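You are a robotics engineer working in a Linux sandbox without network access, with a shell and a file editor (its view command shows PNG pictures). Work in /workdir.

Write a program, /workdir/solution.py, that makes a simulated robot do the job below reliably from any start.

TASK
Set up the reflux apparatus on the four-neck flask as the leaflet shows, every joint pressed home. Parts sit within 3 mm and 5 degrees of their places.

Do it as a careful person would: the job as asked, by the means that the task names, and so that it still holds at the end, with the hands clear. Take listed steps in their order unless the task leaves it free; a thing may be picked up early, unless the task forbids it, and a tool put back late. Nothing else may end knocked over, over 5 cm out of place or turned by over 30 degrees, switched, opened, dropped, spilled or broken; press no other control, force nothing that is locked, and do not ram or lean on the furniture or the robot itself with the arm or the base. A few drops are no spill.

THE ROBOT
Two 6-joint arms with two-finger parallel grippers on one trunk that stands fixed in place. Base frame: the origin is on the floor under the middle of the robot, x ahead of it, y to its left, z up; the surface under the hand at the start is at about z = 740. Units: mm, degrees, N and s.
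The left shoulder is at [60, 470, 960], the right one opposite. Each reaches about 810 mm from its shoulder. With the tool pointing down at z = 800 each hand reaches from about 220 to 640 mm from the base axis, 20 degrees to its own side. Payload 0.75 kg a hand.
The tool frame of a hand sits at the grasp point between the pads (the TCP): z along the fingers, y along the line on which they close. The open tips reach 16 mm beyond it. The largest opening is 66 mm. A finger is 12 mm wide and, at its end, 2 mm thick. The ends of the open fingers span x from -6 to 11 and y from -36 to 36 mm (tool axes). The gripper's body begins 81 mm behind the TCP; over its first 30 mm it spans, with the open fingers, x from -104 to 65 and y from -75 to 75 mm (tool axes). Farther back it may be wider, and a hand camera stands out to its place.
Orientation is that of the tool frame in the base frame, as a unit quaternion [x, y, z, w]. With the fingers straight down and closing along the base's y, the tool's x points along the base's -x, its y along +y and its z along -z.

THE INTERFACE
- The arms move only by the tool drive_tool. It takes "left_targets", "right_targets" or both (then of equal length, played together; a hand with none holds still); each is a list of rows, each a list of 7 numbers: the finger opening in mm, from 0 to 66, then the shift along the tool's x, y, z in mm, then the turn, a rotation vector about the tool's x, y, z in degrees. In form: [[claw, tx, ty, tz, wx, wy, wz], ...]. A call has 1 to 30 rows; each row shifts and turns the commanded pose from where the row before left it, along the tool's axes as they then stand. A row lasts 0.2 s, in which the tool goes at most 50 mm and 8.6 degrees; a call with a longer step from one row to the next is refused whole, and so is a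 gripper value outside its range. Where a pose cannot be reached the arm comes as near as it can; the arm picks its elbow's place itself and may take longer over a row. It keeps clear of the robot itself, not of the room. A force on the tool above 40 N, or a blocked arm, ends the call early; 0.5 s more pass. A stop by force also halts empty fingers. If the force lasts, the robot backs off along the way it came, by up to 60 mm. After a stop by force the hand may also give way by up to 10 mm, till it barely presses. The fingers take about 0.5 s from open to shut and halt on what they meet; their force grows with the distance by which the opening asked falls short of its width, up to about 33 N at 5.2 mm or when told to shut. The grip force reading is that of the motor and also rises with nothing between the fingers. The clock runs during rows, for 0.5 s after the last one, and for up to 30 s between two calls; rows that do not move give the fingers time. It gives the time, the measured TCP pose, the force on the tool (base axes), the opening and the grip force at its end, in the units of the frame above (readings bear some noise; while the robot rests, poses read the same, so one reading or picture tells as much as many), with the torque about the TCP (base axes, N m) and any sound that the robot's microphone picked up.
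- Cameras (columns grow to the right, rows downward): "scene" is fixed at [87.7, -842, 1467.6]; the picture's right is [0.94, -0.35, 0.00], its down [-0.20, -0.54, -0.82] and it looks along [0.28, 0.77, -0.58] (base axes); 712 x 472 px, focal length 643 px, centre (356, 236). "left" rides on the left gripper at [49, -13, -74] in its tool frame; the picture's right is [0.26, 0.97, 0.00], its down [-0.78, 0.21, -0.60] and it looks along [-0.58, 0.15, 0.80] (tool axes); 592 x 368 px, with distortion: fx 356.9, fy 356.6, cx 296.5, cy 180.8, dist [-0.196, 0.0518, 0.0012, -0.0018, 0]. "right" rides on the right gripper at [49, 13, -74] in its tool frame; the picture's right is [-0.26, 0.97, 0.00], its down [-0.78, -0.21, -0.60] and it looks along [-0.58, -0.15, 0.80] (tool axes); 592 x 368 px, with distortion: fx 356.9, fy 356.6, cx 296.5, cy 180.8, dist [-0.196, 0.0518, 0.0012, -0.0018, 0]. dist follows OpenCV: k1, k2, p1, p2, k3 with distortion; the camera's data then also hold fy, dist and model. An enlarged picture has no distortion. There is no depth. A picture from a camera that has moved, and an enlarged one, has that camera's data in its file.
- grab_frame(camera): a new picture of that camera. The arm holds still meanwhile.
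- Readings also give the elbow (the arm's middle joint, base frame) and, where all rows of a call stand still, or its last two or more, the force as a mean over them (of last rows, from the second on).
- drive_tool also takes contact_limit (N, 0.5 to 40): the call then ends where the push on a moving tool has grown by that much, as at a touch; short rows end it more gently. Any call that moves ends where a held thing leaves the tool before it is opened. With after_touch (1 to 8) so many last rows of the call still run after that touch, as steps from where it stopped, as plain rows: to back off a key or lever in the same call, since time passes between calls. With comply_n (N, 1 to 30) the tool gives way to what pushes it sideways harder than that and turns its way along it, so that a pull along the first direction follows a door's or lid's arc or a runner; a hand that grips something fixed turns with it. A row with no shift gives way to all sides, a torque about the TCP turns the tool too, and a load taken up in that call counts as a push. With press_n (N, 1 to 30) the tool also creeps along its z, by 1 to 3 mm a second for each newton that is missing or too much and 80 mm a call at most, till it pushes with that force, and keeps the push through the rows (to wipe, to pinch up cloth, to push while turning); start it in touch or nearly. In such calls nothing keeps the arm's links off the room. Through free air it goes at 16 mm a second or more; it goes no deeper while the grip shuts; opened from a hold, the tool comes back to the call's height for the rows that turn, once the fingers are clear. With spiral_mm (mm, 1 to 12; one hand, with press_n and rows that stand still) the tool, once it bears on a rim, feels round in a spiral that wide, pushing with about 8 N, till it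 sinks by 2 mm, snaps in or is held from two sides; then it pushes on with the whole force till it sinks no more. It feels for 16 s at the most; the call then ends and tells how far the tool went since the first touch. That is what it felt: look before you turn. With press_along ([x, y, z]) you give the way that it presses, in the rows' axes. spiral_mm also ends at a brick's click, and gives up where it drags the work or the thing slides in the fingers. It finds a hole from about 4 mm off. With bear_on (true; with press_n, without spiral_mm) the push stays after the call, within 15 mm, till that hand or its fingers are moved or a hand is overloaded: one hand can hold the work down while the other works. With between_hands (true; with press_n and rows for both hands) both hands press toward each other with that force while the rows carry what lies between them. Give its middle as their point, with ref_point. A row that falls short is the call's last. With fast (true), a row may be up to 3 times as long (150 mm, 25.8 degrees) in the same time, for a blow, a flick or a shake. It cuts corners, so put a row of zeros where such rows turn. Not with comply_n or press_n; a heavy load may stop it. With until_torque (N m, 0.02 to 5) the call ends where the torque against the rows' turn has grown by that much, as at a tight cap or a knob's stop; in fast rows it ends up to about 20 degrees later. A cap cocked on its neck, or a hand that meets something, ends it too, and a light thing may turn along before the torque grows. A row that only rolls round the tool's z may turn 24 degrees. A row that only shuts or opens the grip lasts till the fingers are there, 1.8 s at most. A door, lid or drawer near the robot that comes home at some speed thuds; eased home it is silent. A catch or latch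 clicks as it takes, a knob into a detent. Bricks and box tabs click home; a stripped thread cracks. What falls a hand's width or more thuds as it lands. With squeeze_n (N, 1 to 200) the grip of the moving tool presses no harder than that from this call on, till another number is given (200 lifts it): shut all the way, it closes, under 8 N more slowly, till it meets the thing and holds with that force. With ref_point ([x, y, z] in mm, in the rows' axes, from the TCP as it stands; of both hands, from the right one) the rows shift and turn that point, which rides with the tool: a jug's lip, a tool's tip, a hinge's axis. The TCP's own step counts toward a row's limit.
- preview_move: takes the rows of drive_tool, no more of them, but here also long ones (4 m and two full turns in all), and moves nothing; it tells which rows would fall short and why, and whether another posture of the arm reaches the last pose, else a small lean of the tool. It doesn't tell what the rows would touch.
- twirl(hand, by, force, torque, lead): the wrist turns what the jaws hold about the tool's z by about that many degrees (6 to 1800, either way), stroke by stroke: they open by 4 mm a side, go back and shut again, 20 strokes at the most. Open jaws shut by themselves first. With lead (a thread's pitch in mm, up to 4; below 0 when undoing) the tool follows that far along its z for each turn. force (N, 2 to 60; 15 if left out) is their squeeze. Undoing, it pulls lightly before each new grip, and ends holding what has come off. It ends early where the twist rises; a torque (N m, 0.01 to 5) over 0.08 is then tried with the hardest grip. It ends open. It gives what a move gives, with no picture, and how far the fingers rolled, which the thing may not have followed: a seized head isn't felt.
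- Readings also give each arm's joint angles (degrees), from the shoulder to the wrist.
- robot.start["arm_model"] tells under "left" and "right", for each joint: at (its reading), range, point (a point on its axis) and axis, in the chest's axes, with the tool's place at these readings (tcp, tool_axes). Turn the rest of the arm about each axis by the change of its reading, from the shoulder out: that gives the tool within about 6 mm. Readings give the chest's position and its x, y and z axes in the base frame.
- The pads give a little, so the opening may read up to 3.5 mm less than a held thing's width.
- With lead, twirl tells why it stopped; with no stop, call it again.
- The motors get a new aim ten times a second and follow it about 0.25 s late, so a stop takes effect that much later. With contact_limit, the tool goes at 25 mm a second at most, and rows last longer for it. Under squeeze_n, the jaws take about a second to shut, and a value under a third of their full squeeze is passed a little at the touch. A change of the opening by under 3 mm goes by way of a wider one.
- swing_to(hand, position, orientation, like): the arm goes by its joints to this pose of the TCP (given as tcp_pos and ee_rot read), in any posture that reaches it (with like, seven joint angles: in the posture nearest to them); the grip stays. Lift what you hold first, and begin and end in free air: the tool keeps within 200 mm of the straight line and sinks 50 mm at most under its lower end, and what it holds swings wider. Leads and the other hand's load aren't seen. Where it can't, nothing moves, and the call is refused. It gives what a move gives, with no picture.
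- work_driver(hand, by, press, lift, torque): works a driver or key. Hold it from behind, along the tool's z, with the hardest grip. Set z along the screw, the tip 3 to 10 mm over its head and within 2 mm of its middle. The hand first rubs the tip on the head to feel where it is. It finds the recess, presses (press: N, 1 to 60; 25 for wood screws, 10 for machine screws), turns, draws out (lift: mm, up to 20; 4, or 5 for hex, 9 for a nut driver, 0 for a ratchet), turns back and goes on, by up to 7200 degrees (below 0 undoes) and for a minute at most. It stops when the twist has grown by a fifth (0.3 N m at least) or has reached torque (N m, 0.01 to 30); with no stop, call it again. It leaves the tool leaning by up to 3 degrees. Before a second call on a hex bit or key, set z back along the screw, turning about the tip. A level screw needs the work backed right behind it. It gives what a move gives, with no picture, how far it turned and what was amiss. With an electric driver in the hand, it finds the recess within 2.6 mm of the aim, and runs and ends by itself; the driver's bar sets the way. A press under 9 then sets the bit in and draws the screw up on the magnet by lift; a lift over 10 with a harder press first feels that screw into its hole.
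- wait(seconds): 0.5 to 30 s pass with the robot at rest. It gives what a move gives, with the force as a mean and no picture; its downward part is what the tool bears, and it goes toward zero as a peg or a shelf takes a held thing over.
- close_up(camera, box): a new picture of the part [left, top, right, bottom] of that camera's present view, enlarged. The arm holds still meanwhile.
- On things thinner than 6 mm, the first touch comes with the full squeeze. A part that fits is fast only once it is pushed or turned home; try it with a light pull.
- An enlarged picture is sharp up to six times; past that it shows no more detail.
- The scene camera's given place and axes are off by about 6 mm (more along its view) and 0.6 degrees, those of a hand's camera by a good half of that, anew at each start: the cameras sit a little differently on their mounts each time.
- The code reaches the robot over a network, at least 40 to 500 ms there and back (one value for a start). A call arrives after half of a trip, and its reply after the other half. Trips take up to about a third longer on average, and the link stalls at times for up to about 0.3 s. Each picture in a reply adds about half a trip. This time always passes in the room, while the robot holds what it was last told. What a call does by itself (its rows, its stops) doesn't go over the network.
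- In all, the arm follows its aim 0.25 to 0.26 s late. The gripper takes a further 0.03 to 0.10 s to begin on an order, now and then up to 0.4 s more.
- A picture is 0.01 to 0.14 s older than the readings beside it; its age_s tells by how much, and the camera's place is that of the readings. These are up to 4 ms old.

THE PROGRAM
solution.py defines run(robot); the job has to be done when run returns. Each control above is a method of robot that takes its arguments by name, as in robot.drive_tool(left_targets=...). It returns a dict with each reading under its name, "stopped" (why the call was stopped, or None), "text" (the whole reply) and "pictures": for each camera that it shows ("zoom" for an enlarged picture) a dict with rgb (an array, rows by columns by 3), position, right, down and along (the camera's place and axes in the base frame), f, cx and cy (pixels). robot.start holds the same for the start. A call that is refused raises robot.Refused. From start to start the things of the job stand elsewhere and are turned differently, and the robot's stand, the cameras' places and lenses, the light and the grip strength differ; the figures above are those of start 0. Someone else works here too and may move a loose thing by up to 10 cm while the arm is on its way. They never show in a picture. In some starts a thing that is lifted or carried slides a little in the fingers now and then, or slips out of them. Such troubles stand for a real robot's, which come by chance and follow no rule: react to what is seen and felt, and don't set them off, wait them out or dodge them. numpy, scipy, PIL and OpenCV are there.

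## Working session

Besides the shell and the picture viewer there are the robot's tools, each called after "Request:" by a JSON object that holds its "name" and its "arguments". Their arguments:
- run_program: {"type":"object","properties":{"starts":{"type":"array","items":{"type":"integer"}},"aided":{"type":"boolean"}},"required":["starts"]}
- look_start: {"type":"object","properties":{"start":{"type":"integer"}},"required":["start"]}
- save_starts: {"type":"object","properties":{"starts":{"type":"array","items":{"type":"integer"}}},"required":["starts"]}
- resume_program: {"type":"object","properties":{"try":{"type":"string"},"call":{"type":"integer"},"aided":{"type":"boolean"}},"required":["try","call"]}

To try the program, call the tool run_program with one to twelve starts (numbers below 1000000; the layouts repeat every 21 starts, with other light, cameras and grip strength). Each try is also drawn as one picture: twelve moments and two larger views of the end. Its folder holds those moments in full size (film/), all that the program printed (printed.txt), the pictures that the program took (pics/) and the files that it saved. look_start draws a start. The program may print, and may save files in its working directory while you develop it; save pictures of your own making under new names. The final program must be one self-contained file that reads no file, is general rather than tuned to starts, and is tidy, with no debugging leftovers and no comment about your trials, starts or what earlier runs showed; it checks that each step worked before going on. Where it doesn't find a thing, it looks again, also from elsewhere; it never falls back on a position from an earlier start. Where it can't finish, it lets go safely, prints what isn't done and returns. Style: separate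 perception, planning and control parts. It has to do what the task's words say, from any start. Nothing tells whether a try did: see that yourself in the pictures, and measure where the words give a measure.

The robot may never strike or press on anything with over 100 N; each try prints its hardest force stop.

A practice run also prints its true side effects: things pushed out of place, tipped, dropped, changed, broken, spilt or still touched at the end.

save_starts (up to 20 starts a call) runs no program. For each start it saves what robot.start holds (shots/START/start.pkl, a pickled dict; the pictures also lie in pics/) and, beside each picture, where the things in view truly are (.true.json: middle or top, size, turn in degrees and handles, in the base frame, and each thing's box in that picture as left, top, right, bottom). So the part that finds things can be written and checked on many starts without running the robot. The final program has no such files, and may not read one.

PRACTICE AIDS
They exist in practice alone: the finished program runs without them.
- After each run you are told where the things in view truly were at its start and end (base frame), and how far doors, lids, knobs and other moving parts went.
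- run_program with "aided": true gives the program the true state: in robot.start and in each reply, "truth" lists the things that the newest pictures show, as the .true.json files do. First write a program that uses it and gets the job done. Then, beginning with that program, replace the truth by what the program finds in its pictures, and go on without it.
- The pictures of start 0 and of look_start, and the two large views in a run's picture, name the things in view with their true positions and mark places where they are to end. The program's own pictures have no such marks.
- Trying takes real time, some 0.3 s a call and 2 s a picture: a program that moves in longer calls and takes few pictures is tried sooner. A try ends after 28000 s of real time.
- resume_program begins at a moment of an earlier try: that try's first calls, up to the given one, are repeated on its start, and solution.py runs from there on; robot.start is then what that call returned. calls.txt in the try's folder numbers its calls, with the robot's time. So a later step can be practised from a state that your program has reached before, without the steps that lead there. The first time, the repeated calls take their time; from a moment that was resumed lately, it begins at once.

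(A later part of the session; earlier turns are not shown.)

```bash
cd /workdir && cat src/00_head.py src/10_geometry.py src/15_shapes.py
```

```text
"""Sets up the reflux apparatus on the four-neck flask as the leaflet shows."""
import base64
import copy
import io
import itertools
import lzma
import re
from dataclasses import astuple, dataclass, replace
from functools import cache, cached_property

import cv2
import numpy as np
from scipy.linalg import block_diag
from scipy.spatial.transform import Rotation
# --------------------------------------------------------------------------
# Geometry
# --------------------------------------------------------------------------
X_AXIS, Y_AXIS, UP = np.eye(3)
TABLE = 740.0
HANDS = ('left', 'right')


def other(hand):
    return HANDS[hand == HANDS[0]]


def norm(v):
    return np.sqrt(np.einsum('...i,...i', v, v))


def unit(v):
    v = np.asarray(v, float)
    return v / np.maximum(norm(v), 1e-12)[..., None]


def rotation(vector):
    """Rotation matrices from rotation vectors in degrees."""
    vector = np.array(vector, float)
    return Rotation.from_rotvec(vector.reshape(-1, 3), degrees=True).as_matrix().reshape(vector.shape + (3,))


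def turn_of(matrix):
    """Rotation vectors in degrees from rotation matrices."""
    matrix = np.array(matrix)
    return Rotation.from_matrix(matrix.reshape(-1, 3, 3)).as_rotvec(degrees=True).reshape(matrix.shape[:-1])


def about(axis, degrees):
    """Rotations about coordinate axis 0, 1 or 2."""
    angle = np.radians(degrees)
    matrix = np.zeros(np.shape(angle) + (3, 3))
    i, j = (axis + 1) % 3, (axis + 2) % 3
    matrix[..., axis, axis] = 1
    matrix[..., i, i] = matrix[..., j, j] = np.cos(angle)
    matrix[..., j, i] = np.sin(angle)
    matrix[..., i, j] = -np.sin(angle)
    return matrix


def pose(matrix=np.eye(3), place=(0, 0, 0)):
    matrix, place = np.asarray(matrix, float), np.asarray(place, float)
    result = np.zeros(np.broadcast_shapes(matrix.shape[:-2], place.shape[:-1]) + (4, 4))
    result[..., :3, :3], result[..., :3, 3], result[..., 3, 3] = matrix, place, 1
    return result


def inverse(frame):
    back = np.swapaxes(frame[..., :3, :3], -1, -2)
    return pose(back, -(back @ frame[..., :3, 3:])[..., 0])


def carry(frame, points):
    """Points given in one or many frames, in the axes that the frames are given in."""
    points = np.asarray(points, float)
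    if points.ndim == 1:
        return frame[..., :3, :3] @ points + frame[..., :3, 3]
    return points @ np.swapaxes(frame[..., :3, :3], -1, -2) + frame[..., None, :3, 3]


def shifted(frame, shift):
    return pose(frame[..., :3, :3], frame[..., :3, 3] + shift)


def nudged(frame, step):
    """The frame shifted by step[:3] and turned about its origin by step[3:], in base axes."""
    return pose(rotation(step[3:]) @ frame[:3, :3], frame[:3, 3] + step[:3])


def displaced(frame, step):
    """The frame shifted by step[:3] and turned by step[3:], in its own axes."""
    step = np.asarray(step, float)
    return frame @ pose(rotation(step[..., 3:]), step[..., :3])


def gap(start, end):
    """The step that nudges the frame start onto the frame end."""
    turn = end[..., :3, :3] @ np.swapaxes(start[..., :3, :3], -1, -2)
    return np.concatenate([end[..., :3, 3] - start[..., :3, 3], turn_of(turn)], -1)


def upright(x, y, z, yaw):
    return pose(about(2, yaw), np.stack(np.broadcast_arrays(x, y, z), -1))


def heading(vector):
    return np.degrees(np.arctan2(vector[..., 1], vector[..., 0]))


def angle_between(a, b):
    return np.degrees(np.arccos(np.clip((unit(a) * unit(b)).sum(-1), -1, 1)))


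def wrapped(degrees):
    return degrees - 360 * np.round(degrees / 360)


def frame_along(origin, axis, side=(0.31, 0.52, 0.13)):
    """A frame with its z along axis and its y as near to side as can be."""
    z = unit(axis)
    x = unit(np.cross(side, z))
    return pose(np.stack([x, np.cross(z, x), z], -1), origin)


def lifted(frame, distance):
    """The frame shifted along its own z."""
    return shifted(frame, frame[..., :3, 2] * np.asarray(distance, float)[..., None])


def combinations(*choices):
    """Every combination of the choices, as one array for each."""
    return [grid.ravel() for grid in np.meshgrid(*choices, indexing='ij')]


class Solids:
    """Boxes, cones and balls. A size is: half x, y and z, taper, padding; y < 0 makes it round."""

    def __init__(self, frames=(), sizes=()):
        self.frames = np.reshape(frames, (-1, 4, 4))
        self.sizes = np.reshape(sizes, (-1, 5))

    @classmethod
    def balls(cls, centres, radii):
        return cls(pose(place=centres), np.c_[np.zeros((len(radii), 4)), radii])

    def __add__(self, other):
        return Solids(np.r_[self.frames, other.frames], np.r_[self.sizes, other.sizes])

    def at(self, frame):
        return Solids(frame @ self.frames, self.sizes)

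    @property
    def extents(self):
        """Half the sides of boxes that just hold the solids, in their own axes."""
        wide, deep, high, taper, pad = self.sizes.T
        wide = wide + np.abs(taper) * high
        return np.c_[wide, np.where(deep < 0, wide, deep), high] + pad[:, None]

    @staticmethod
    def _outside(points, sizes):
        """How far points lie outside the solids in whose axes they are given; negative inside."""
        (x, y, z), (wide, deep, high, taper, pad) = np.moveaxis(points, -1, 0), sizes.T
        over = np.where(deep < 0, np.hypot(x, y) - taper * z, np.abs(x)) - wide
        over = np.array([over, np.where(deep < 0, -1e3, np.abs(y) - deep), np.abs(z) - high])
        return np.sqrt((np.maximum(over, 0) ** 2).sum(0)) + np.minimum(over.max(0), 0) - pad

    def _within(self, points, far):
        """Those solids that may come within far of the points."""
        centres, extents = self.frames[:, :3, 3], (np.abs(self.frames[:, :3, :3]) * self.extents[:, None]).sum(2) + far
        near = ((centres + extents > points.min(0)) & (centres - extents < points.max(0))).all(1)
        return Solids(self.frames[near], self.sizes[near])

    def distance(self, points, radii=0.0, far=50.0):
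        """From balls to the nearest solid: negative inside, and far at the most."""
        flat = np.reshape(points, (-1, 3)).astype('f4')
        radii = np.broadcast_to(radii, np.shape(points)[:-1]).ravel().astype('f4')
        result = np.full(len(flat), far, 'f4')
        near = self._within(flat, radii.max() + far) if len(flat) else self
        turns, centres = near.frames[:, :3, :3].astype('f4'), near.frames[:, :3, 3].astype('f4')
        sizes = near.sizes.astype('f4')
        bounds = norm(np.maximum(sizes[:, :3], 0)) + sizes[:, 4] + np.float32(far + 2)
        for first in range(0, len(flat), 4000):
            some, pads = flat[first:first + 4000], radii[first:first + 4000]
            apart = (some ** 2).sum(1)[:, None] + (centres ** 2).sum(1) - 2 * some @ centres.T
            i, j = np.nonzero(apart < (bounds + pads[:, None]) ** 2)
            local = np.einsum('nk,nkl->nl', some[i] - centres[j], turns[j])
            np.minimum.at(result, first + i, self._outside(local, sizes[j]) - pads[i])
        return result.reshape(np.shape(points)[:-1])

    def cut(self, starts, ends):
        """Whether the straight lines from starts to ends run through any solid."""
        centres, extents, ways = self.frames[:, :3, 3], self.extents, ends - starts
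        along, lengths = ways @ centres.T - (ways * starts).sum(1)[:, None], (ways ** 2).sum(1)[:, None]
        nearest = np.clip(along / lengths, 0, 1)
        apart = (starts ** 2).sum(1)[:, None] + (centres ** 2).sum(1) - 2 * starts @ centres.T
        i, j = np.nonzero(apart + nearest * (nearest * lengths - 2 * along) < (extents ** 2).sum(1))
        start, way = np.einsum('ank,nkl->anl', [starts[i] - centres[j], ways[i]], self.frames[j, :3, :3])
        sides = (np.array([-extents[j], extents[j]]) - start) / np.where(way == 0, 1e-9, way)
        enter, leave = np.maximum(sides.min(0).max(1), 0), np.minimum(sides.max(0).min(1), 1)
        i, j, start, way, enter, leave = (some[enter < leave] for some in (i, j, start, way, enter, leave))
        shares = enter + (leave - enter) * np.array([0.03, 0.1, 0.22, 0.36, 0.5, 0.64, 0.78, 0.93])[:, None]
        inside = (self._outside(start + shares[..., None] * way, self.sizes[j]) < -0.15).any(0)
        return np.bincount(i[inside], minlength=len(starts)) > 0
# --------------------------------------------------------------------------
# The things of the job: their sizes, and what the leaflet asks
# --------------------------------------------------------------------------
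class Shape:
    """A rigid thing's solids, its visible edges and the marks by which it is recognised."""

    SPACING = 2.5

    def __init__(self, name):
        self.name = name
        self.solids = Solids()
        self.creases = np.zeros((0, 6))     # point, direction
        self.flanks = np.zeros((0, 9))      # point on the axis, axis, radius, taper, side
        self.balls = np.zeros((0, 4))       # centre, radius
        self.marks, self.sockets, self.grips = [], {}, []
        self.length, self.depth, self.middle, self.foot = 0.0, 0.0, 0.0, ''

    def _steps(self, length):
        count = int(np.clip(length / self.SPACING, 3, 40))
        return (np.arange(count) + 0.5) / count

    def ring(self, z, radius, frame=pose()):
        turns = about(2, 360 * self._steps(6 * radius))
        points = carry(frame, radius * turns[..., 0] + z * UP)
        self.creases = np.r_[self.creases, np.c_[points, turns[..., 1] @ frame[:3, :3].T]]
        return self

    def line(self, start, end):
        points = start + (end - start) * (0.05 + 0.9 * self._steps(norm(end - start))[:, None])
        self.creases = np.r_[self.creases, np.c_[points, np.broadcast_to(unit(end - start), points.shape)]]
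        return self

    def tube(self, low, high, radius, top_radius=None, rims='', flanks=True, frame=pose()):
        """A cylinder or cone along the frame's z; rims names its sharp ends, 'l'ow or 'h'igh."""
        top_radius = top_radius or radius
        taper, mean = (top_radius - radius) / (high - low), (radius + top_radius) / 2
        self.solids += Solids(lifted(frame, (low + high) / 2), (mean, -1, (high - low) / 2, taper, 0))
        inset = min(0.5 * mean, (high - low) / 2)
        for z in np.linspace(low + inset, high - inset, int((high - low) / max(mean, 6)) + 1):
            self.balls = np.r_[self.balls, [[*carry(frame, z * UP), radius + taper * (z - low)]]]
        for rise, side in itertools.product((high - low) * self._steps(high - low), (1, -1) * flanks):
            flank = [*carry(frame, (low + rise) * UP), *frame[:3, 2], radius + taper * rise, taper, side]
            self.flanks = np.r_[self.flanks, [flank]]
        for end in rims:
            self.ring(*((low, radius) if end == 'l' else (high, top_radius)), frame)
        return self

    def block(self, low, high, edges='all', frame=pose()):
        """A box; edges is 'all', 'top' or 'none'."""
        low, high = np.array(low, float), np.array(high, float)
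        self.solids += Solids(frame @ pose(place=(low + high) / 2), (*(high - low) / 2, 0, 0))
        corners = np.array(list(itertools.product(*zip(low, high))))
        self.balls = np.r_[self.balls, np.c_[carry(frame, corners), np.ones(8)]]
        for a, b in itertools.combinations(corners, 2):
            if (a != b).sum() == 1 and (edges == 'all' or edges == 'top' and a[2] == b[2] == high[2]):
                self.line(carry(frame, a), carry(frame, b))
        return self

    def mark(self, label, *points):
        """Marks at the given points, or at the given heights on the axis."""
        for point in points:
            self.marks.append((f'{self.name} {label}', np.array(point if np.ndim(point) else point * UP, float)))
        return self

    @cached_property
    def mark_points(self):
        return np.array([point for _, point in self.marks])

    @cached_property
    def mark_labels(self):
        return np.array([LABELS.index(label) for label, _ in self.marks])

    def socket(self, name, mouth, large=False):
        """A ground socket whose mouth is the frame's origin, opening along its z."""
        self.sockets[name] = mouth
        length, low, high, rim = (18, 16.3, 17.8, 18.2) if large else (22, 10.9, 11.9, 13)
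        self.tube(-length, -2.5, low, high, frame=mouth)
        return self.tube(-2.5, 0, rim, rims='lh', flanks=False, frame=mouth)

    def outline(self, eye):
        """Points on the edges that an eye at this place would see, and the edges' directions."""
        centre, axis = self.flanks[:, :3], self.flanks[:, 3:6]
        radius, taper, side = self.flanks[:, 6:].T[..., None]
        height = ((eye - centre) * axis).sum(1, keepdims=True)
        across = eye - centre - height * axis
        cosine = (radius + taper * height) / np.maximum(norm(across), 1e-6)[:, None]
        seen = np.abs(cosine[:, 0]) < 0.9
        out = unit(across) * cosine + side * np.cross(axis, unit(across)) * np.sqrt(np.abs(1 - cosine ** 2))
        return (np.r_[self.creases[:, :3], (centre + radius * out)[seen]],
                np.r_[self.creases[:, 3:], unit(axis + taper * out)[seen]])


def part(name, length, depth, middle, grips, foot='small cone'):
    """A part: the origin is its tip and z its axis. A grip is a stretch: low, high, radius."""
    shape = Shape(name)
    shape.length, shape.depth, shape.middle, shape.grips, shape.foot = length, depth, middle, grips, foot
    return shape.mark('tip', 0).mark('top', length)


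def build_parts():
    sideways = pose(about(0, -90))
    cone = (0, 26, 8.7)
    septum = part('septum', 42, 26, 25, [(28, 42, 12.6), cone]).mark('neck', 27)
    septum.tube(0, 28, 7.8, 9.7, 'l').tube(28, 41, 12.6, rims='lh')

    stopper = part('stopper', 44, 26, 26, [(29, 44, 12.6), cone]).mark('neck', 27)
    stopper.tube(0, 26.5, 7.8, 9.6, 'lh').tube(26.5, 28.7, 11.1, rims='l', flanks=False)
    stopper.tube(28.7, 43.5, 12.9, rims='lh')

    adapter = part('adapter', 58, 26, 32, [(41, 58, 12), cone]).mark('neck', 27)
    adapter.tube(0, 26.5, 7.8, 9.6, 'l').tube(26.5, 40.8, 11.1, rims='l').tube(40.8, 58, 12, rims='lh')
    adapter.ring(58, 5.7).sockets['top'] = pose(place=58 * UP)

    drier = part('drying tube', 86, 26, 50, [(44, 77, 13.5), cone]).mark('neck', 27).mark('beads', 60)
    drier.tube(0, 26.5, 7.8, 9.6, 'lh').tube(26.5, 39, 6.5, flanks=False).tube(39, 44.4, 7.5, 13, flanks=False)
    drier.tube(44.4, 80, 13.2).ring(75, 13.2).tube(80, 86, 13, 8.7, 'h', flanks=False)

    funnel = part('funnel', 181, 26, 95, [(84, 145, 16), (159, 178, 11.4), cone]).mark('neck', 27)
    funnel.mark('cock', 48.2).mark('handle', (0, 20, 48.2)).mark('foot', 82).mark('shoulder', 145)
    funnel.tube(0, 26.5, 7.8, 9.6, 'lh').tube(26.5, 58, 5, flanks=False).tube(58, 82, 5, 16).tube(82, 145, 16)
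    funnel.tube(145, 159, 16, 10, flanks=False).socket('top', pose(place=181 * UP))
    funnel.tube(-13.9, 13.9, 6.3, rims='lh', frame=shifted(sideways, 48.2 * UP))
    funnel.block((-11.5, 17, 45.7), (11.5, 22.5, 50.7))

    condenser = part('condenser', 189, 32, 95, [(54, 152, 17), (167, 186, 11.4), (0, 32, 13.6)], 'large cone')
    condenser.mark('neck', 33).mark('foot', 66.8).mark('shoulder', 142.6)
    condenser.mark('barb', (0, 33, 66.8), (0, 33, 142.6))
    condenser.tube(0, 32.2, 12.5, 14.7, 'lh').tube(32.2, 52, 14, flanks=False).tube(52, 152, 16.9, rims='h')
    condenser.tube(152, 167, 16, 10, flanks=False).socket('top', pose(place=189 * UP))
    for height in (66.8, 142.6):
        condenser.tube(18, 36.8, 3.5, rims='h', frame=shifted(sideways, height * UP))

    thermometer = part('thermometer', 207, 138, 110, [(153, 206, 3.5), (60, 137, 3.5)], 'bulb')
    thermometer.mark('stem', 80).mark('collar', 145).tube(0, 8, 3.5, flanks=False).tube(8, 138, 3.5)
    thermometer.tube(138, 152, 6.3, rims='lh').tube(152, 206.4, 3.5, rims='h')
    return {shape.name: shape for shape in (adapter, septum, condenser, funnel, drier, stopper, thermometer)}


def build_stand():
    """The flask on its stand: the origin lies on the table under the flask, x points to the rod."""
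    stand, rod = Shape('stand'), pose(place=(85.1, 0, 0))
    stand.block((-61.4, -69.6, 0), (108.7, 69.6, 12), 'top').tube(12, 55.5, 53, rims='h')
    stand.solids += Solids.balls([(0, 0, 65), (85.1, -22, 129)], [41.6, 11])
    stand.tube(12, 235.4, 5.9, rims='h', frame=rod).block((-12.2, -12.2, 117.1), (12.2, 12.2, 140.5), frame=rod)
    stand.tube(20, 73, 4.5, frame=pose(about(1, 90), 128.8 * UP)).tube(124.2, 133.5, 19.4, rims='lh')
    stand.tube(100, 141, 16, flanks=False).socket('centre', pose(place=159 * UP), large=True)
    for name, bearing in (('left', 90), ('front', 180), ('right', 270)):
        mouth = pose(about(2, bearing)) @ pose(about(1, 27), (49.3, 0, 144.9)) @ pose(about(2, -bearing))
        stand.socket(name, mouth).tube(-50, -22, 10, flanks=False, frame=mouth).mark('side', mouth[:3, 3])
    stand.mark('mouth', 159).mark('clamp', 129).mark('liquid', 65).mark('rod', (85.1, 0, 235.4))
    return stand.mark('boss', (85.1, 0, 129)).mark('corner', *itertools.product((-61.4, 108.7), (-69.6, 69.6), [12]))


def build_furniture():
    def cup(shape, label, y, top, radius, rim):
        place = pose(place=(0, y, 0))
        shape.tube(16, top - 2, radius, frame=place).tube(top - 2, top, rim, rims='h', flanks=False, frame=place)
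        shape.ring(top, radius - 1.8, place).mark(label, (0, y, top)).sockets[y] = lifted(place, top)

    holder, rack = Shape('holder'), Shape('rack')
    for shape in (holder, rack):
        shape.block((-45, -115, 0), (45, 115, 16), 'top')
    for y in (-84, -28, 28, 84):
        cup(rack, 'outer cup' if abs(y) > 50 else 'inner cup', y, 39, 11.2, 13.1)
    cup(holder, 'small cup', -75, 39, 11.2, 13.1)
    cup(holder, 'large cup', 75, 44.7, 16.2, 18.1)
    holder.tube(16, 85, 7.3, rims='h').mark('tube', 85).sockets['tube'] = pose(place=85 * UP)

    leaflet, sheet = Shape('leaflet'), pose(about(1, -60), (-97, 0, 4.9))
    leaflet.block((0, -210.7, -5), (294, 210.7, 0), 'top', sheet)
    leaflet.block((-95, -210, 0), (97, 210, 4), 'none').block((56, -210, 0), (97, 210, 255), 'none')
    for label, y in (('left', 210), ('right', -210)):
        leaflet.mark(label + ' foot', (-96, y, 0)).mark(label + ' head', carry(sheet, (294, y, 0)))
    return {shape.name: shape for shape in (build_stand(), holder, rack, leaflet)}


PARTS, FURNITURE = build_parts(), build_furniture()
SHAPES = {**PARTS, **FURNITURE}
LABELS = sorted({label for shape in SHAPES.values() for label, _ in shape.marks}) + ['clutter', 'tray']
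# Where the floors of the cups lie that take each kind of foot.
CUPS = {'small cone': [('holder', (0, -75, 16)), *(('rack', (0, y, 16)) for y in (-84, -28, 28, 84))],
        'large cone': [('holder', (0, 75, 16))], 'bulb': [('holder', (0, 0, 16))]}

# The leaflet's steps: each part with the thing and the socket that take it.
STEPS = [{'adapter': ('stand', 'right'), 'septum': ('stand', 'front')},
         {'condenser': ('stand', 'centre'), 'funnel': ('stand', 'left')},
         {'drying tube': ('condenser', 'top'), 'stopper': ('funnel', 'top'), 'thermometer': ('adapter', 'top')}]
SEATS = {name: seat for step in STEPS for name, seat in step.items()}
# Turns in the socket that point the hose barbs to the rod and the stopcock to the front.
FACINGS = {'condenser': -90.0, 'funnel': 90.0}
```

```bash
cd /workdir && cat src/20_kinematics.py src/22_body.py src/30_pictures.py src/32_marks.py
```

```text
def stated_tool(reply, hand):
    return pose(Rotation.from_quat(reply[hand + '_ee_rot']).as_matrix(), reply[hand + '_tcp_pos'])


class Kinematics:
    """One arm's geometry. A posture is six joint readings in degrees, signed as on the right arm."""

    STRETCH = 22.0      # degrees of the elbow's range that are left unused, as the arm is nearly straight there

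    def __init__(self, start, hand):
        model = start['arm_model'][hand]
        chest = pose(np.transpose(start['chest axes']), start['chest position'])
        used = [0, 1, 3, 4, 5, 6]
        self.signs = np.array([-1, 1, 1, -1, 1, -1]) if hand == 'left' else np.ones(6)
        points = carry(chest, np.array(model['point'])[used])
        self.shoulder, elbow, wrist = points[1], points[2], points[4]
        self.upper, self.fore = norm(elbow - self.shoulder), norm(wrist - elbow)
        self.hand = norm(carry(chest, model['tcp']) - wrist)
        self.crank = np.degrees(np.arctan2(60, 300))
        self.low, self.high = np.array(model['range'], float)[used].T
        self.low[2] += self.STRETCH
        self.base, self.offset = pose(place=self.shoulder), np.zeros(6)

    def corrected(self, base_error, offset):
        """The same arm with its base displaced and its joints' readings off by so much."""
        other = copy.copy(self)
        other.base, other.offset = displaced(self.base, base_error), offset
        return other

    def admitting(self, q, room):
        """The same arm with its joints' ranges widened, where need be, to leave a posture so much room."""
        other = copy.copy(self)
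        other.low, other.high = np.minimum(self.low, q - room), np.maximum(self.high, q + room)
        return other

    def read(self, reply, hand):
        """The posture in a reply, made finer by the tool's pose."""
        coarse = np.array(reply[hand + '_joint angles'])[[0, 1, 3, 4, 5, 6]] * self.signs
        fine = self.nearest(stated_tool(reply, hand), coarse)
        return fine if np.abs(fine - coarse).max() < 0.6 else coarse

    def chain(self, q):
        """The elbow's and the wrist's places and the tool's pose."""
        q = q + self.offset
        waist = self.base[..., :3, :3] @ about(2, q[..., 0])
        elbow = self.base[..., :3, 3] + self.upper * (waist @ about(1, q[..., 1] + self.crank))[..., 2]
        forearm = waist @ about(1, q[..., 1] + q[..., 2])
        wrist = elbow + self.fore * forearm[..., 2]
        tool = forearm @ about(2, q[..., 3]) @ about(1, q[..., 4]) @ about(2, q[..., 5])
        return elbow, wrist, pose(tool, wrist + self.hand * tool[..., 2])

    def knee(self, q):
        """The place at which the upper arm is cranked toward the elbow."""
        along = (about(2, q[..., 0]) @ about(1, q[..., 1]))[..., 2]
        return self.shoulder + self.upper * np.cos(np.radians(self.crank)) * along

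    def forward(self, q):
        return self.chain(q)[2]

    def postures(self, tool):
        """Both wrist postures for tool poses, shape (..., 2, 6); NaN out of reach."""
        tool = inverse(self.base) @ tool
        reach = tool[..., :3, 3] - self.hand * tool[..., :3, 2]
        span = norm(reach)
        with np.errstate(invalid='ignore'):
            lift = np.arccos((self.upper ** 2 + span ** 2 - self.fore ** 2) / (2 * self.upper * span))
            bend = np.arccos((span ** 2 - self.upper ** 2 - self.fore ** 2) / (2 * self.upper * self.fore))
        q0 = heading(reach)
        q1 = np.degrees(np.arctan2(norm(reach[..., :2]), reach[..., 2]) - lift) - self.crank
        q2 = np.degrees(bend) + self.crank
        rest = np.swapaxes(about(2, q0) @ about(1, q1 + q2), -1, -2) @ tool[..., :3, :3]
        q3 = heading(rest[..., 2])
        q4 = np.degrees(np.arctan2(norm(rest[..., :2, 2]), rest[..., 2, 2]))
        q5 = np.degrees(np.arctan2(rest[..., 2, 1], -rest[..., 2, 0]))
        both = [np.stack([q0, q1, q2, q3, q4, q5], -1), np.stack([q0, q1, q2, q3 + 180, -q4, q5 + 180], -1)]
        return wrapped(np.stack(both, -2) - self.offset)

    def nearest(self, tool, q):
        """The postures for tool poses that continue q, whatever the joints' ranges."""
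        q = np.asarray(q, float)[..., None, :]
        options = q + wrapped(self.postures(tool) - q)
        second = norm(options[..., 1, :] - q[..., 0, :]) < norm(options[..., 0, :] - q[..., 0, :])
        return np.where(second[..., None], options[..., 1, :], options[..., 0, :])

    def room(self, q):
        """Degrees left to the nearest end of a joint's range; negative out of reach."""
        return np.nan_to_num(np.minimum(q - self.low, self.high - q).min(-1), nan=-99)

    def loads(self, q):
        """Torques of the arm's own weight on its joints, in N m."""
        elbow, wrist, tool = self.chain(q)
        side = about(2, q[..., 0])[..., 1]
        pitch = (tool[..., :3, :3] @ about(2, -q[..., 5]))[..., 1]
        axes = [UP, side, side, unit(wrist - elbow), pitch, tool[..., :3, 2]]
        pivots = [self.shoulder, self.shoulder, elbow, wrist, wrist, wrist]
        links = [(1, 0.8, (self.shoulder + elbow) / 2), (2, 0.7, (elbow + wrist) / 2),
                 (5, 0.9, carry(tool, (-15, 0, -100)))]
        return np.stack([sum(mass * (np.cross(middle - pivots[j], -0.0098 * UP) * axes[j]).sum(-1)
                             for last, mass, middle in links if j <= last) for j in range(6)], -1)
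PLATFORM = Solids(pose(place=(-130, 0, TABLE)), (300, 700, 98, 0, 0))
TABLETOP = Solids(pose(place=(500, 0, TABLE - 300)), (1500, 1500, 300, 0, 0))


def hand_balls(hand, opening):
    """Balls that cover a gripper, in its tool frame: centre, radius, extra margin."""
    finger = [(14, 4.2, 1.2, 2), (9, 5, 2, 2.8), (3, 6, 3, 3.8), (-5, 7, 4.5, 5), (-16, 8, 7, 7),
              (-29, 9.5, 10, 9), (-44, 12, 13, 11), (-60, 11, 14, 11)]
    balls = [(x * spread, side * out, z, radius, min(3, max(0, -z / 15)))
             for z, spread, out, radius in finger for side in (1, -1) for x in ((-1, 0, 1) if z > 5 else (-1, 1))]
    balls += [(x, y, -83, 18, 6) for x in (-7, 7) for y in np.linspace(-62, 62, 6)]
    balls += [(32, 0, -85, 14, 5), (52, 13 if hand == 'right' else -13, -82, 17, 5), (-48, 0, -115, 20, 6),
              (-75, 0, -111, 29, 7), (-98, 0, -111, 29, 7)]
    balls = np.array(balls + [(-5, 0, z, 35, 7) for z in (-118, -145, -172)], float)
    return balls + np.multiply.outer(opening, np.outer(np.sign(balls[:, 1]) * (balls[:, 2] > -70), (0, 0.5, 0, 0, 0)))


def hand_gaps(hand, tools, openings, solids, far):
    """From each ball of a gripper to the solids, margins taken off; tools has one more axis than openings."""
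    balls = hand_balls(hand, openings)[..., None, :, :]
    return solids.distance(carry(tools, balls[..., :3]), balls[..., 3] + balls[..., 4], far)


def finger_solids(hand, opening):
    """The fingers as they hide things from a camera."""
    balls = hand_balls(hand, opening)
    balls = balls[balls[:, 2] > -70]
    return Solids.balls(balls[:, :3], balls[:, 3] + 1.5)


def gripper_solids(hand, opening):
    """A whole gripper as it hides things from another camera."""
    centres = [(0, 0, -84), (-72, 0, -111), (45, 0, -84), (-5, 0, -150)]
    sizes = [(24, 78, 20, 0, 0), (55, 38, 28, 0, 0), (25, 32, 20, 0, 0), (42, -1, 60, 0, 0)]
    return finger_solids(hand, opening) + Solids(pose(place=centres), sizes)


def link_balls(kinematics, q):
    """The tool's pose, and balls that cover the forearm and the upper arm: centres and radius."""
    elbow, wrist, tool = kinematics.chain(q)
    knee, share = kinematics.knee(q), np.linspace(0, 1, 8)[:, None]
    fore = wrist[..., None, :] + share * (elbow - wrist)[..., None, :]
    upper = knee[..., None, :] + (1.1 * share - 0.06) * (kinematics.shoulder - knee)[..., None, :]
    return tool, np.concatenate([fore, upper], -2), 40.0


def link_solids(kinematics, q, margin=0.0):
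    """An arm up to its wrist, with the column that it stands on."""
    _, links, radius = link_balls(kinematics, q)
    column = Solids(pose(place=kinematics.shoulder - 90 * UP), (70 + margin, -1, 135, 0, 0))
    return column + Solids.balls(links, np.full(len(links), radius + margin))


def arm_solids(kinematics, hand, q, opening, margin=1.0):
    """An arm as it stands in the way of something else."""
    balls = hand_balls(hand, opening)
    return link_solids(kinematics, q, 12 * margin) + Solids.balls(
        carry(kinematics.forward(q), balls[:, :3]), balls[:, 3] + margin * balls[:, 4])
# --------------------------------------------------------------------------
# Perception: pictures
# --------------------------------------------------------------------------
class Picture:
    """A picture with its lens. Points and rays are in the camera's frame; a ray is (x / z, y / z)."""

    def __init__(self, camera, data):
        self.camera, self.rgb = camera, data['rgb']
        self.size = np.array(self.rgb.shape[1::-1])
        self.focal = np.array([data['f'], data.get('fy', data['f'])])
        self.centre = np.array([data['cx'], data['cy']])
        self.lens = np.array(data.get('dist', np.zeros(5)), float)
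        axes = np.column_stack([data['right'], data['down'], data['along']])
        self.stated = pose(Rotation.from_matrix(axes).as_matrix(), data['position'])

    def _bend(self, rays):
        k1, k2, p1, p2, _ = self.lens
        x, y, square = rays[..., 0], rays[..., 1], (rays ** 2).sum(-1)
        skew = np.stack([2 * p1 * x * y + p2 * (square + 2 * x * x), 2 * p2 * x * y + p1 * (square + 2 * y * y)], -1)
        return rays * (k1 * square + k2 * square ** 2)[..., None] + skew

    def pixels(self, points):
        rays = points[..., :2] / np.maximum(points[..., 2:], 1e-3)
        return (rays + self._bend(np.clip(rays, -1.3, 1.3))) * self.focal + self.centre

    def rays(self, pixels):
        rays = bent = (pixels - self.centre) / self.focal
        for _ in range(12):
            rays = bent - self._bend(rays)
        return rays

    def shows(self, points, border=0.0):
        pixels = self.pixels(points)
        return (points[..., 2] > 20) & ((pixels > border) & (pixels < self.size - border)).all(-1)

    @cached_property
    def tones(self):
        """Smoothed colours on a scale on which the grain is even."""
        return 22 * np.sqrt(cv2.GaussianBlur(self.rgb.astype('f4'), (0, 0), 0.7) + 10)

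    def profiles(self, pixels, along, steps):
        """The slopes of the picture across each given pixel and direction, at evenly spaced steps."""
        grid = (pixels - 0.5)[:, None, None] + (along[:, ::-1] * [1, -1])[:, None, None] * steps[:, None, None]
        grid = (grid + along[:, None, None] * [[-1.5], [0], [1.5]]).reshape(len(pixels), -1, 2).astype('f4')
        tones = cv2.remap(self.tones, grid, None, cv2.INTER_LINEAR, borderMode=cv2.BORDER_REPLICATE)
        return norm(np.gradient(tones.reshape(len(pixels), -1, 3, 3).mean(2), steps, axis=1)) / np.sqrt(3)

    def edges_near(self, pixels, along, reach):
        """The best edge within reach across each given pixel and direction, and how clear it is."""
        steps = np.arange(-int(2 * reach.max()) - 3, int(2 * reach.max()) + 4) / 2
        slope, share = self.profiles(pixels, along, steps), steps / reach[:, None]
        merit = crests(slope) * (np.abs(share) <= 1)
        row, best = np.arange(len(pixels)), (merit * np.exp(-1.4 * share ** 2))[:, 1:-1].argmax(1) + 1
        before, here, after = (slope[row, best + k] for k in (-1, 0, 1))
        offset = steps[best] + np.clip((before - after) / np.minimum(before - 2 * here + after, -1e-6) / 4, -0.5, 0.5)
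        return pixels + offset[:, None] * along[:, ::-1] * [1, -1], clarity_of(merit[row, best])


def crests(slopes):
    """Rows of slopes with only their peaks left."""
    return np.minimum(slopes, 15) * (slopes > np.roll(slopes, 1, 1)) * (slopes >= np.roll(slopes, -1, 1))


def clarity_of(slope):
    return np.clip((slope - 1.5) / 5, 0, 1)


def in_sight(points, eye, screens, clear=0.0):
    """Whether an eye sees points past the solids; what lies within clear of a point hides nothing."""
    along = unit(eye - points)
    return ~screens.cut(points + clear * along, eye - 25 * along)


def visible_outline(picture, eye, shape, frame, screens):
    """Points on a thing's edges that a picture shows, and their directions, in the thing's frame."""
    relative = inverse(eye) @ frame
    points, directions = shape.outline(inverse(relative)[:3, 3])
    shown = picture.shows(carry(relative, points), 5)
    shown[shown] = in_sight(carry(frame, points[shown]), eye[:3, 3], screens)
    return points[shown], directions[shown]


def trace(picture, relative, points, directions, reach):
    """Seeks a thing's edges within reach mm: where each was found, how clearly, and at what share of the reach."""
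    seen = carry(relative, points)
    pixels, ahead = picture.pixels(seen), picture.pixels(seen + 0.1 * directions @ relative[:3, :3].T)
    reach = np.maximum(reach * picture.focal[0] / seen[:, 2], min(1.5, 1.7 * reach))
    found, clarity = picture.edges_near(pixels, unit(ahead - pixels), reach)
    return found, clarity, norm(found - pixels) / reach


def edge_lines(picture, relative, points, directions, reach):
    """Finds a thing's edges within reach mm. A line holds a point of the thing, and the normal,
    the offset and the weight of the line of rays on which that point was seen."""
    seen = carry(relative, points)
    ahead = seen + 0.1 * directions @ relative[:3, :3].T
    found, clarity, share = trace(picture, relative, points, directions, reach)
    noise = np.hypot(0.5 / picture.focal[0], 0.15 / seen[:, 2])
    normals = unit(ahead[:, :2] / ahead[:, 2:] - seen[:, :2] / seen[:, 2:])[:, ::-1] * [1, -1]
    return np.c_[points, normals, (picture.rays(found) * normals).sum(1), clarity / (1 + 8 * share ** 2) / noise ** 2 / 10]


class EdgeMap:
    """The edges that a picture has on both sides of a thing's outline, for trying many poses at little cost."""

    REACH = 14.0    # mm
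    BINS = 141

    def __init__(self, picture, relative, points, directions):
        seen = carry(relative, points)
        pixels, scale = picture.pixels(seen), picture.focal[0] / seen[:, 2:]
        along = unit(picture.pixels(seen + 0.1 * directions @ relative[:3, :3].T) - pixels)
        moved = picture.pixels(carry(displaced(relative, 0.1 * np.eye(6)), points)) - pixels
        self.slopes = 10 * (moved * along[:, ::-1] * [1, -1]).sum(-1) / scale.T
        steps = np.arange(-int(2 * self.REACH * scale.max()), int(2 * self.REACH * scale.max()) + 1) / 2
        clarity = clarity_of(crests(picture.profiles(pixels, along, steps))).astype('f4')
        row, step = np.nonzero(clarity)
        bins = np.rint((steps[step] / scale[row, 0] / self.REACH + 1) * (self.BINS // 2)).astype(int)
        self.edges = np.zeros((len(points), self.BINS + 2), 'f4')
        np.maximum.at(self.edges, (row, np.clip(bins, -1, self.BINS) + 1), clarity[row, step])

    def merits(self, moves, slack):
        """How many points of the outline come within slack mm of an edge, for moves of the thing in its own axes."""
        pitch = self.REACH / (self.BINS // 2)
        near = np.zeros_like(self.edges)
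        for shift in range(-int(2 * slack / pitch), int(2 * slack / pitch) + 1):
            near = np.maximum(near, np.roll(self.edges, shift, 1) * np.float32(np.exp(-0.5 * (shift * pitch / slack) ** 2)))
        near -= near.mean(1, keepdims=True)
        near[:, [0, -1]] = 0
        bins = np.clip(np.rint((moves @ self.slopes) / pitch).astype(int) + self.BINS // 2 + 1, 0, self.BINS + 1)
        return near[np.arange(len(near)), bins].sum(1)
# --------------------------------------------------------------------------
# Perception: marks
# --------------------------------------------------------------------------
class MarkFinder:
    """A small convolutional network that gives each label's likelihood in each cell of 4 x 4 pixels."""

    LEVELS = (1.0, 0.62, 0.38, 0.24)    # reductions at which a picture is searched
    COARSEST, FINEST = 0.55, 1.6        # pixels for each mm, between which marks are found

    def __init__(self):
        packed = np.load(io.BytesIO(lzma.decompress(base64.b85decode(''.join(NETWORK.split())))))
        arrays = [packed[name] for name in packed.files]
        self.layers = [(weights * scales.astype('f4'), bias.astype('f4'))
                       for weights, (scales, bias) in zip(arrays[::2], arrays[1::2])]

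    def _likelihoods(self, rgb):
        layers = iter(self.layers)

        def convolve(x):
            weights, bias = next(layers)
            size = len(weights)
            padded = np.pad(x, [(size // 2, size // 2)] * 2 + [(0, 0)])
            return bias + sum(padded[i:i + x.shape[0], j:j + x.shape[1]] @ weights[i, j]
                              for i in range(size) for j in range(size))

        def layer(x):
            return convolve(np.maximum(x, 0))

        def fold(x, k):
            rows, columns = x.shape[0] // k, x.shape[1] // k
            return x.reshape(rows, k, columns, -1).swapaxes(1, 2).reshape(rows, columns, -1)

        def unfold(x):
            return x.reshape(*x.shape[:2], 2, -1).swapaxes(1, 2).reshape(2 * x.shape[0], 2 * x.shape[1], -1)

        rgb = np.pad(rgb, [(0, -rgb.shape[0] % 32), (0, -rgb.shape[1] % 32), (0, 0)], constant_values=100)
        x = convolve(fold(0.35 * (np.sqrt(rgb.astype('f4')) - 10), 4))
        x, finer = x + layer(x), []
        for _ in range(3):
            finer.append(x)
            x = layer(fold(x, 2))
            x = x + layer(x)
            x = x + layer(x)
        while finer:
            x = finer.pop() + unfold(layer(x))
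            x = x + layer(x)
        return 1 / (1 + np.exp(-np.clip(layer(layer(x)), -20, 20)))

    def find(self, picture):
        found, near = [], np.arange(-2, 3)
        for level in self.LEVELS:
            chance = self._likelihoods(cv2.resize(picture.rgb, None, fx=level, fy=level, interpolation=cv2.INTER_AREA))
            row, column, label = np.nonzero((chance > 0.2) & (chance == cv2.dilate(chance, np.ones((3, 3), 'u1'))))
            around = np.pad(chance, [(2, 2), (2, 2), (0, 0)])[
                row[:, None, None] + 2 + near[:, None], column[:, None, None] + 2 + near, label[:, None, None]] ** 2
            cells = np.c_[column, row] + np.c_[around.sum(1) @ near, around.sum(2) @ near] / around.sum((1, 2))[:, None]
            rays = picture.rays((cells + 0.5) * 4 / level)
            found.append(np.c_[label, rays, chance[row, column, label], np.full(len(label), level)])
        found = np.concatenate(found)
        return Marks(found[:, 0].astype(int), found[:, 1:3], found[:, 3], found[:, 4], picture.focal[0])


@dataclass
class Marks:
    """The marks that were found in one picture."""
    labels: np.ndarray
    rays: np.ndarray
    scores: np.ndarray
    levels: np.ndarray
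    focal: float

    def of(self, shape):
        """Those marks that may belong to a thing."""
        own = np.isin(self.labels, shape.mark_labels)
        return Marks(self.labels[own], self.rays[own], self.scores[own], self.levels[own], self.focal)

    def misses(self, shape, relative):
        """The pixels between each mark of a thing and each found mark that may be it, and the pixels for each mm."""
        seen = carry(relative, shape.mark_points)[..., None, :]
        scale = self.focal / np.maximum(seen[..., 2], 30)
        serves = (scale * self.levels < MarkFinder.FINEST) & ((scale * self.levels > MarkFinder.COARSEST) | (self.levels == 1))
        apart = norm(seen[..., :2] * scale[..., None] - self.rays * self.focal)
        return np.where(serves & (shape.mark_labels[:, None] == self.labels) & (seen[..., 2] > 30), apart, np.inf), scale

    def merits(self, shape, relative, slack):
        """How well each found mark fits each mark of a thing, whose place is slack mm in doubt."""
        apart, scale = self.misses(shape, relative)
        apart /= np.hypot(3 / self.levels, np.reshape(slack, (-1, 1)) * scale)
        merits = (apart < 3) * self.scores / (1 + apart ** 2)
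        return merits * (merits >= merits.max(-2, keepdims=True))

    def lines(self, shape, relative, slack):
        """Two lines, as for edges, through each mark that fits the thing."""
        merits = self.merits(shape, relative, slack)
        mark, found = np.nonzero(merits > np.maximum(merits.max(1, keepdims=True, initial=0) - 1e-9, 0))
        weights = merits[mark, found] * (self.focal * self.levels[found] / 1.5) ** 2
        return np.concatenate([np.c_[shape.mark_points[mark], np.tile(normal, (len(mark), 1)),
                                     self.rays[found] @ normal, weights] for normal in np.eye(2)])

    def sights(self, label, eye):
        """Directions, in base axes, in which an eye found a label, and their scores."""
        chosen = np.nonzero(self.labels == label)[0]
        chosen = chosen[np.argsort(-self.scores[chosen])]
        close = norm(self.rays[chosen, None] - self.rays[chosen]) * self.focal * self.levels[chosen, None] < 6
        chosen = chosen[~np.tril(close, -1).any(1)]
        return unit(np.c_[self.rays[chosen], np.ones(len(chosen))] @ eye[:3, :3].T), self.scores[chosen]


@dataclass
class View:
    """A picture with its marks, and both arms' postures and openings when it was taken."""
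    picture: Picture
    marks: Marks
    postures: dict
    openings: dict
```

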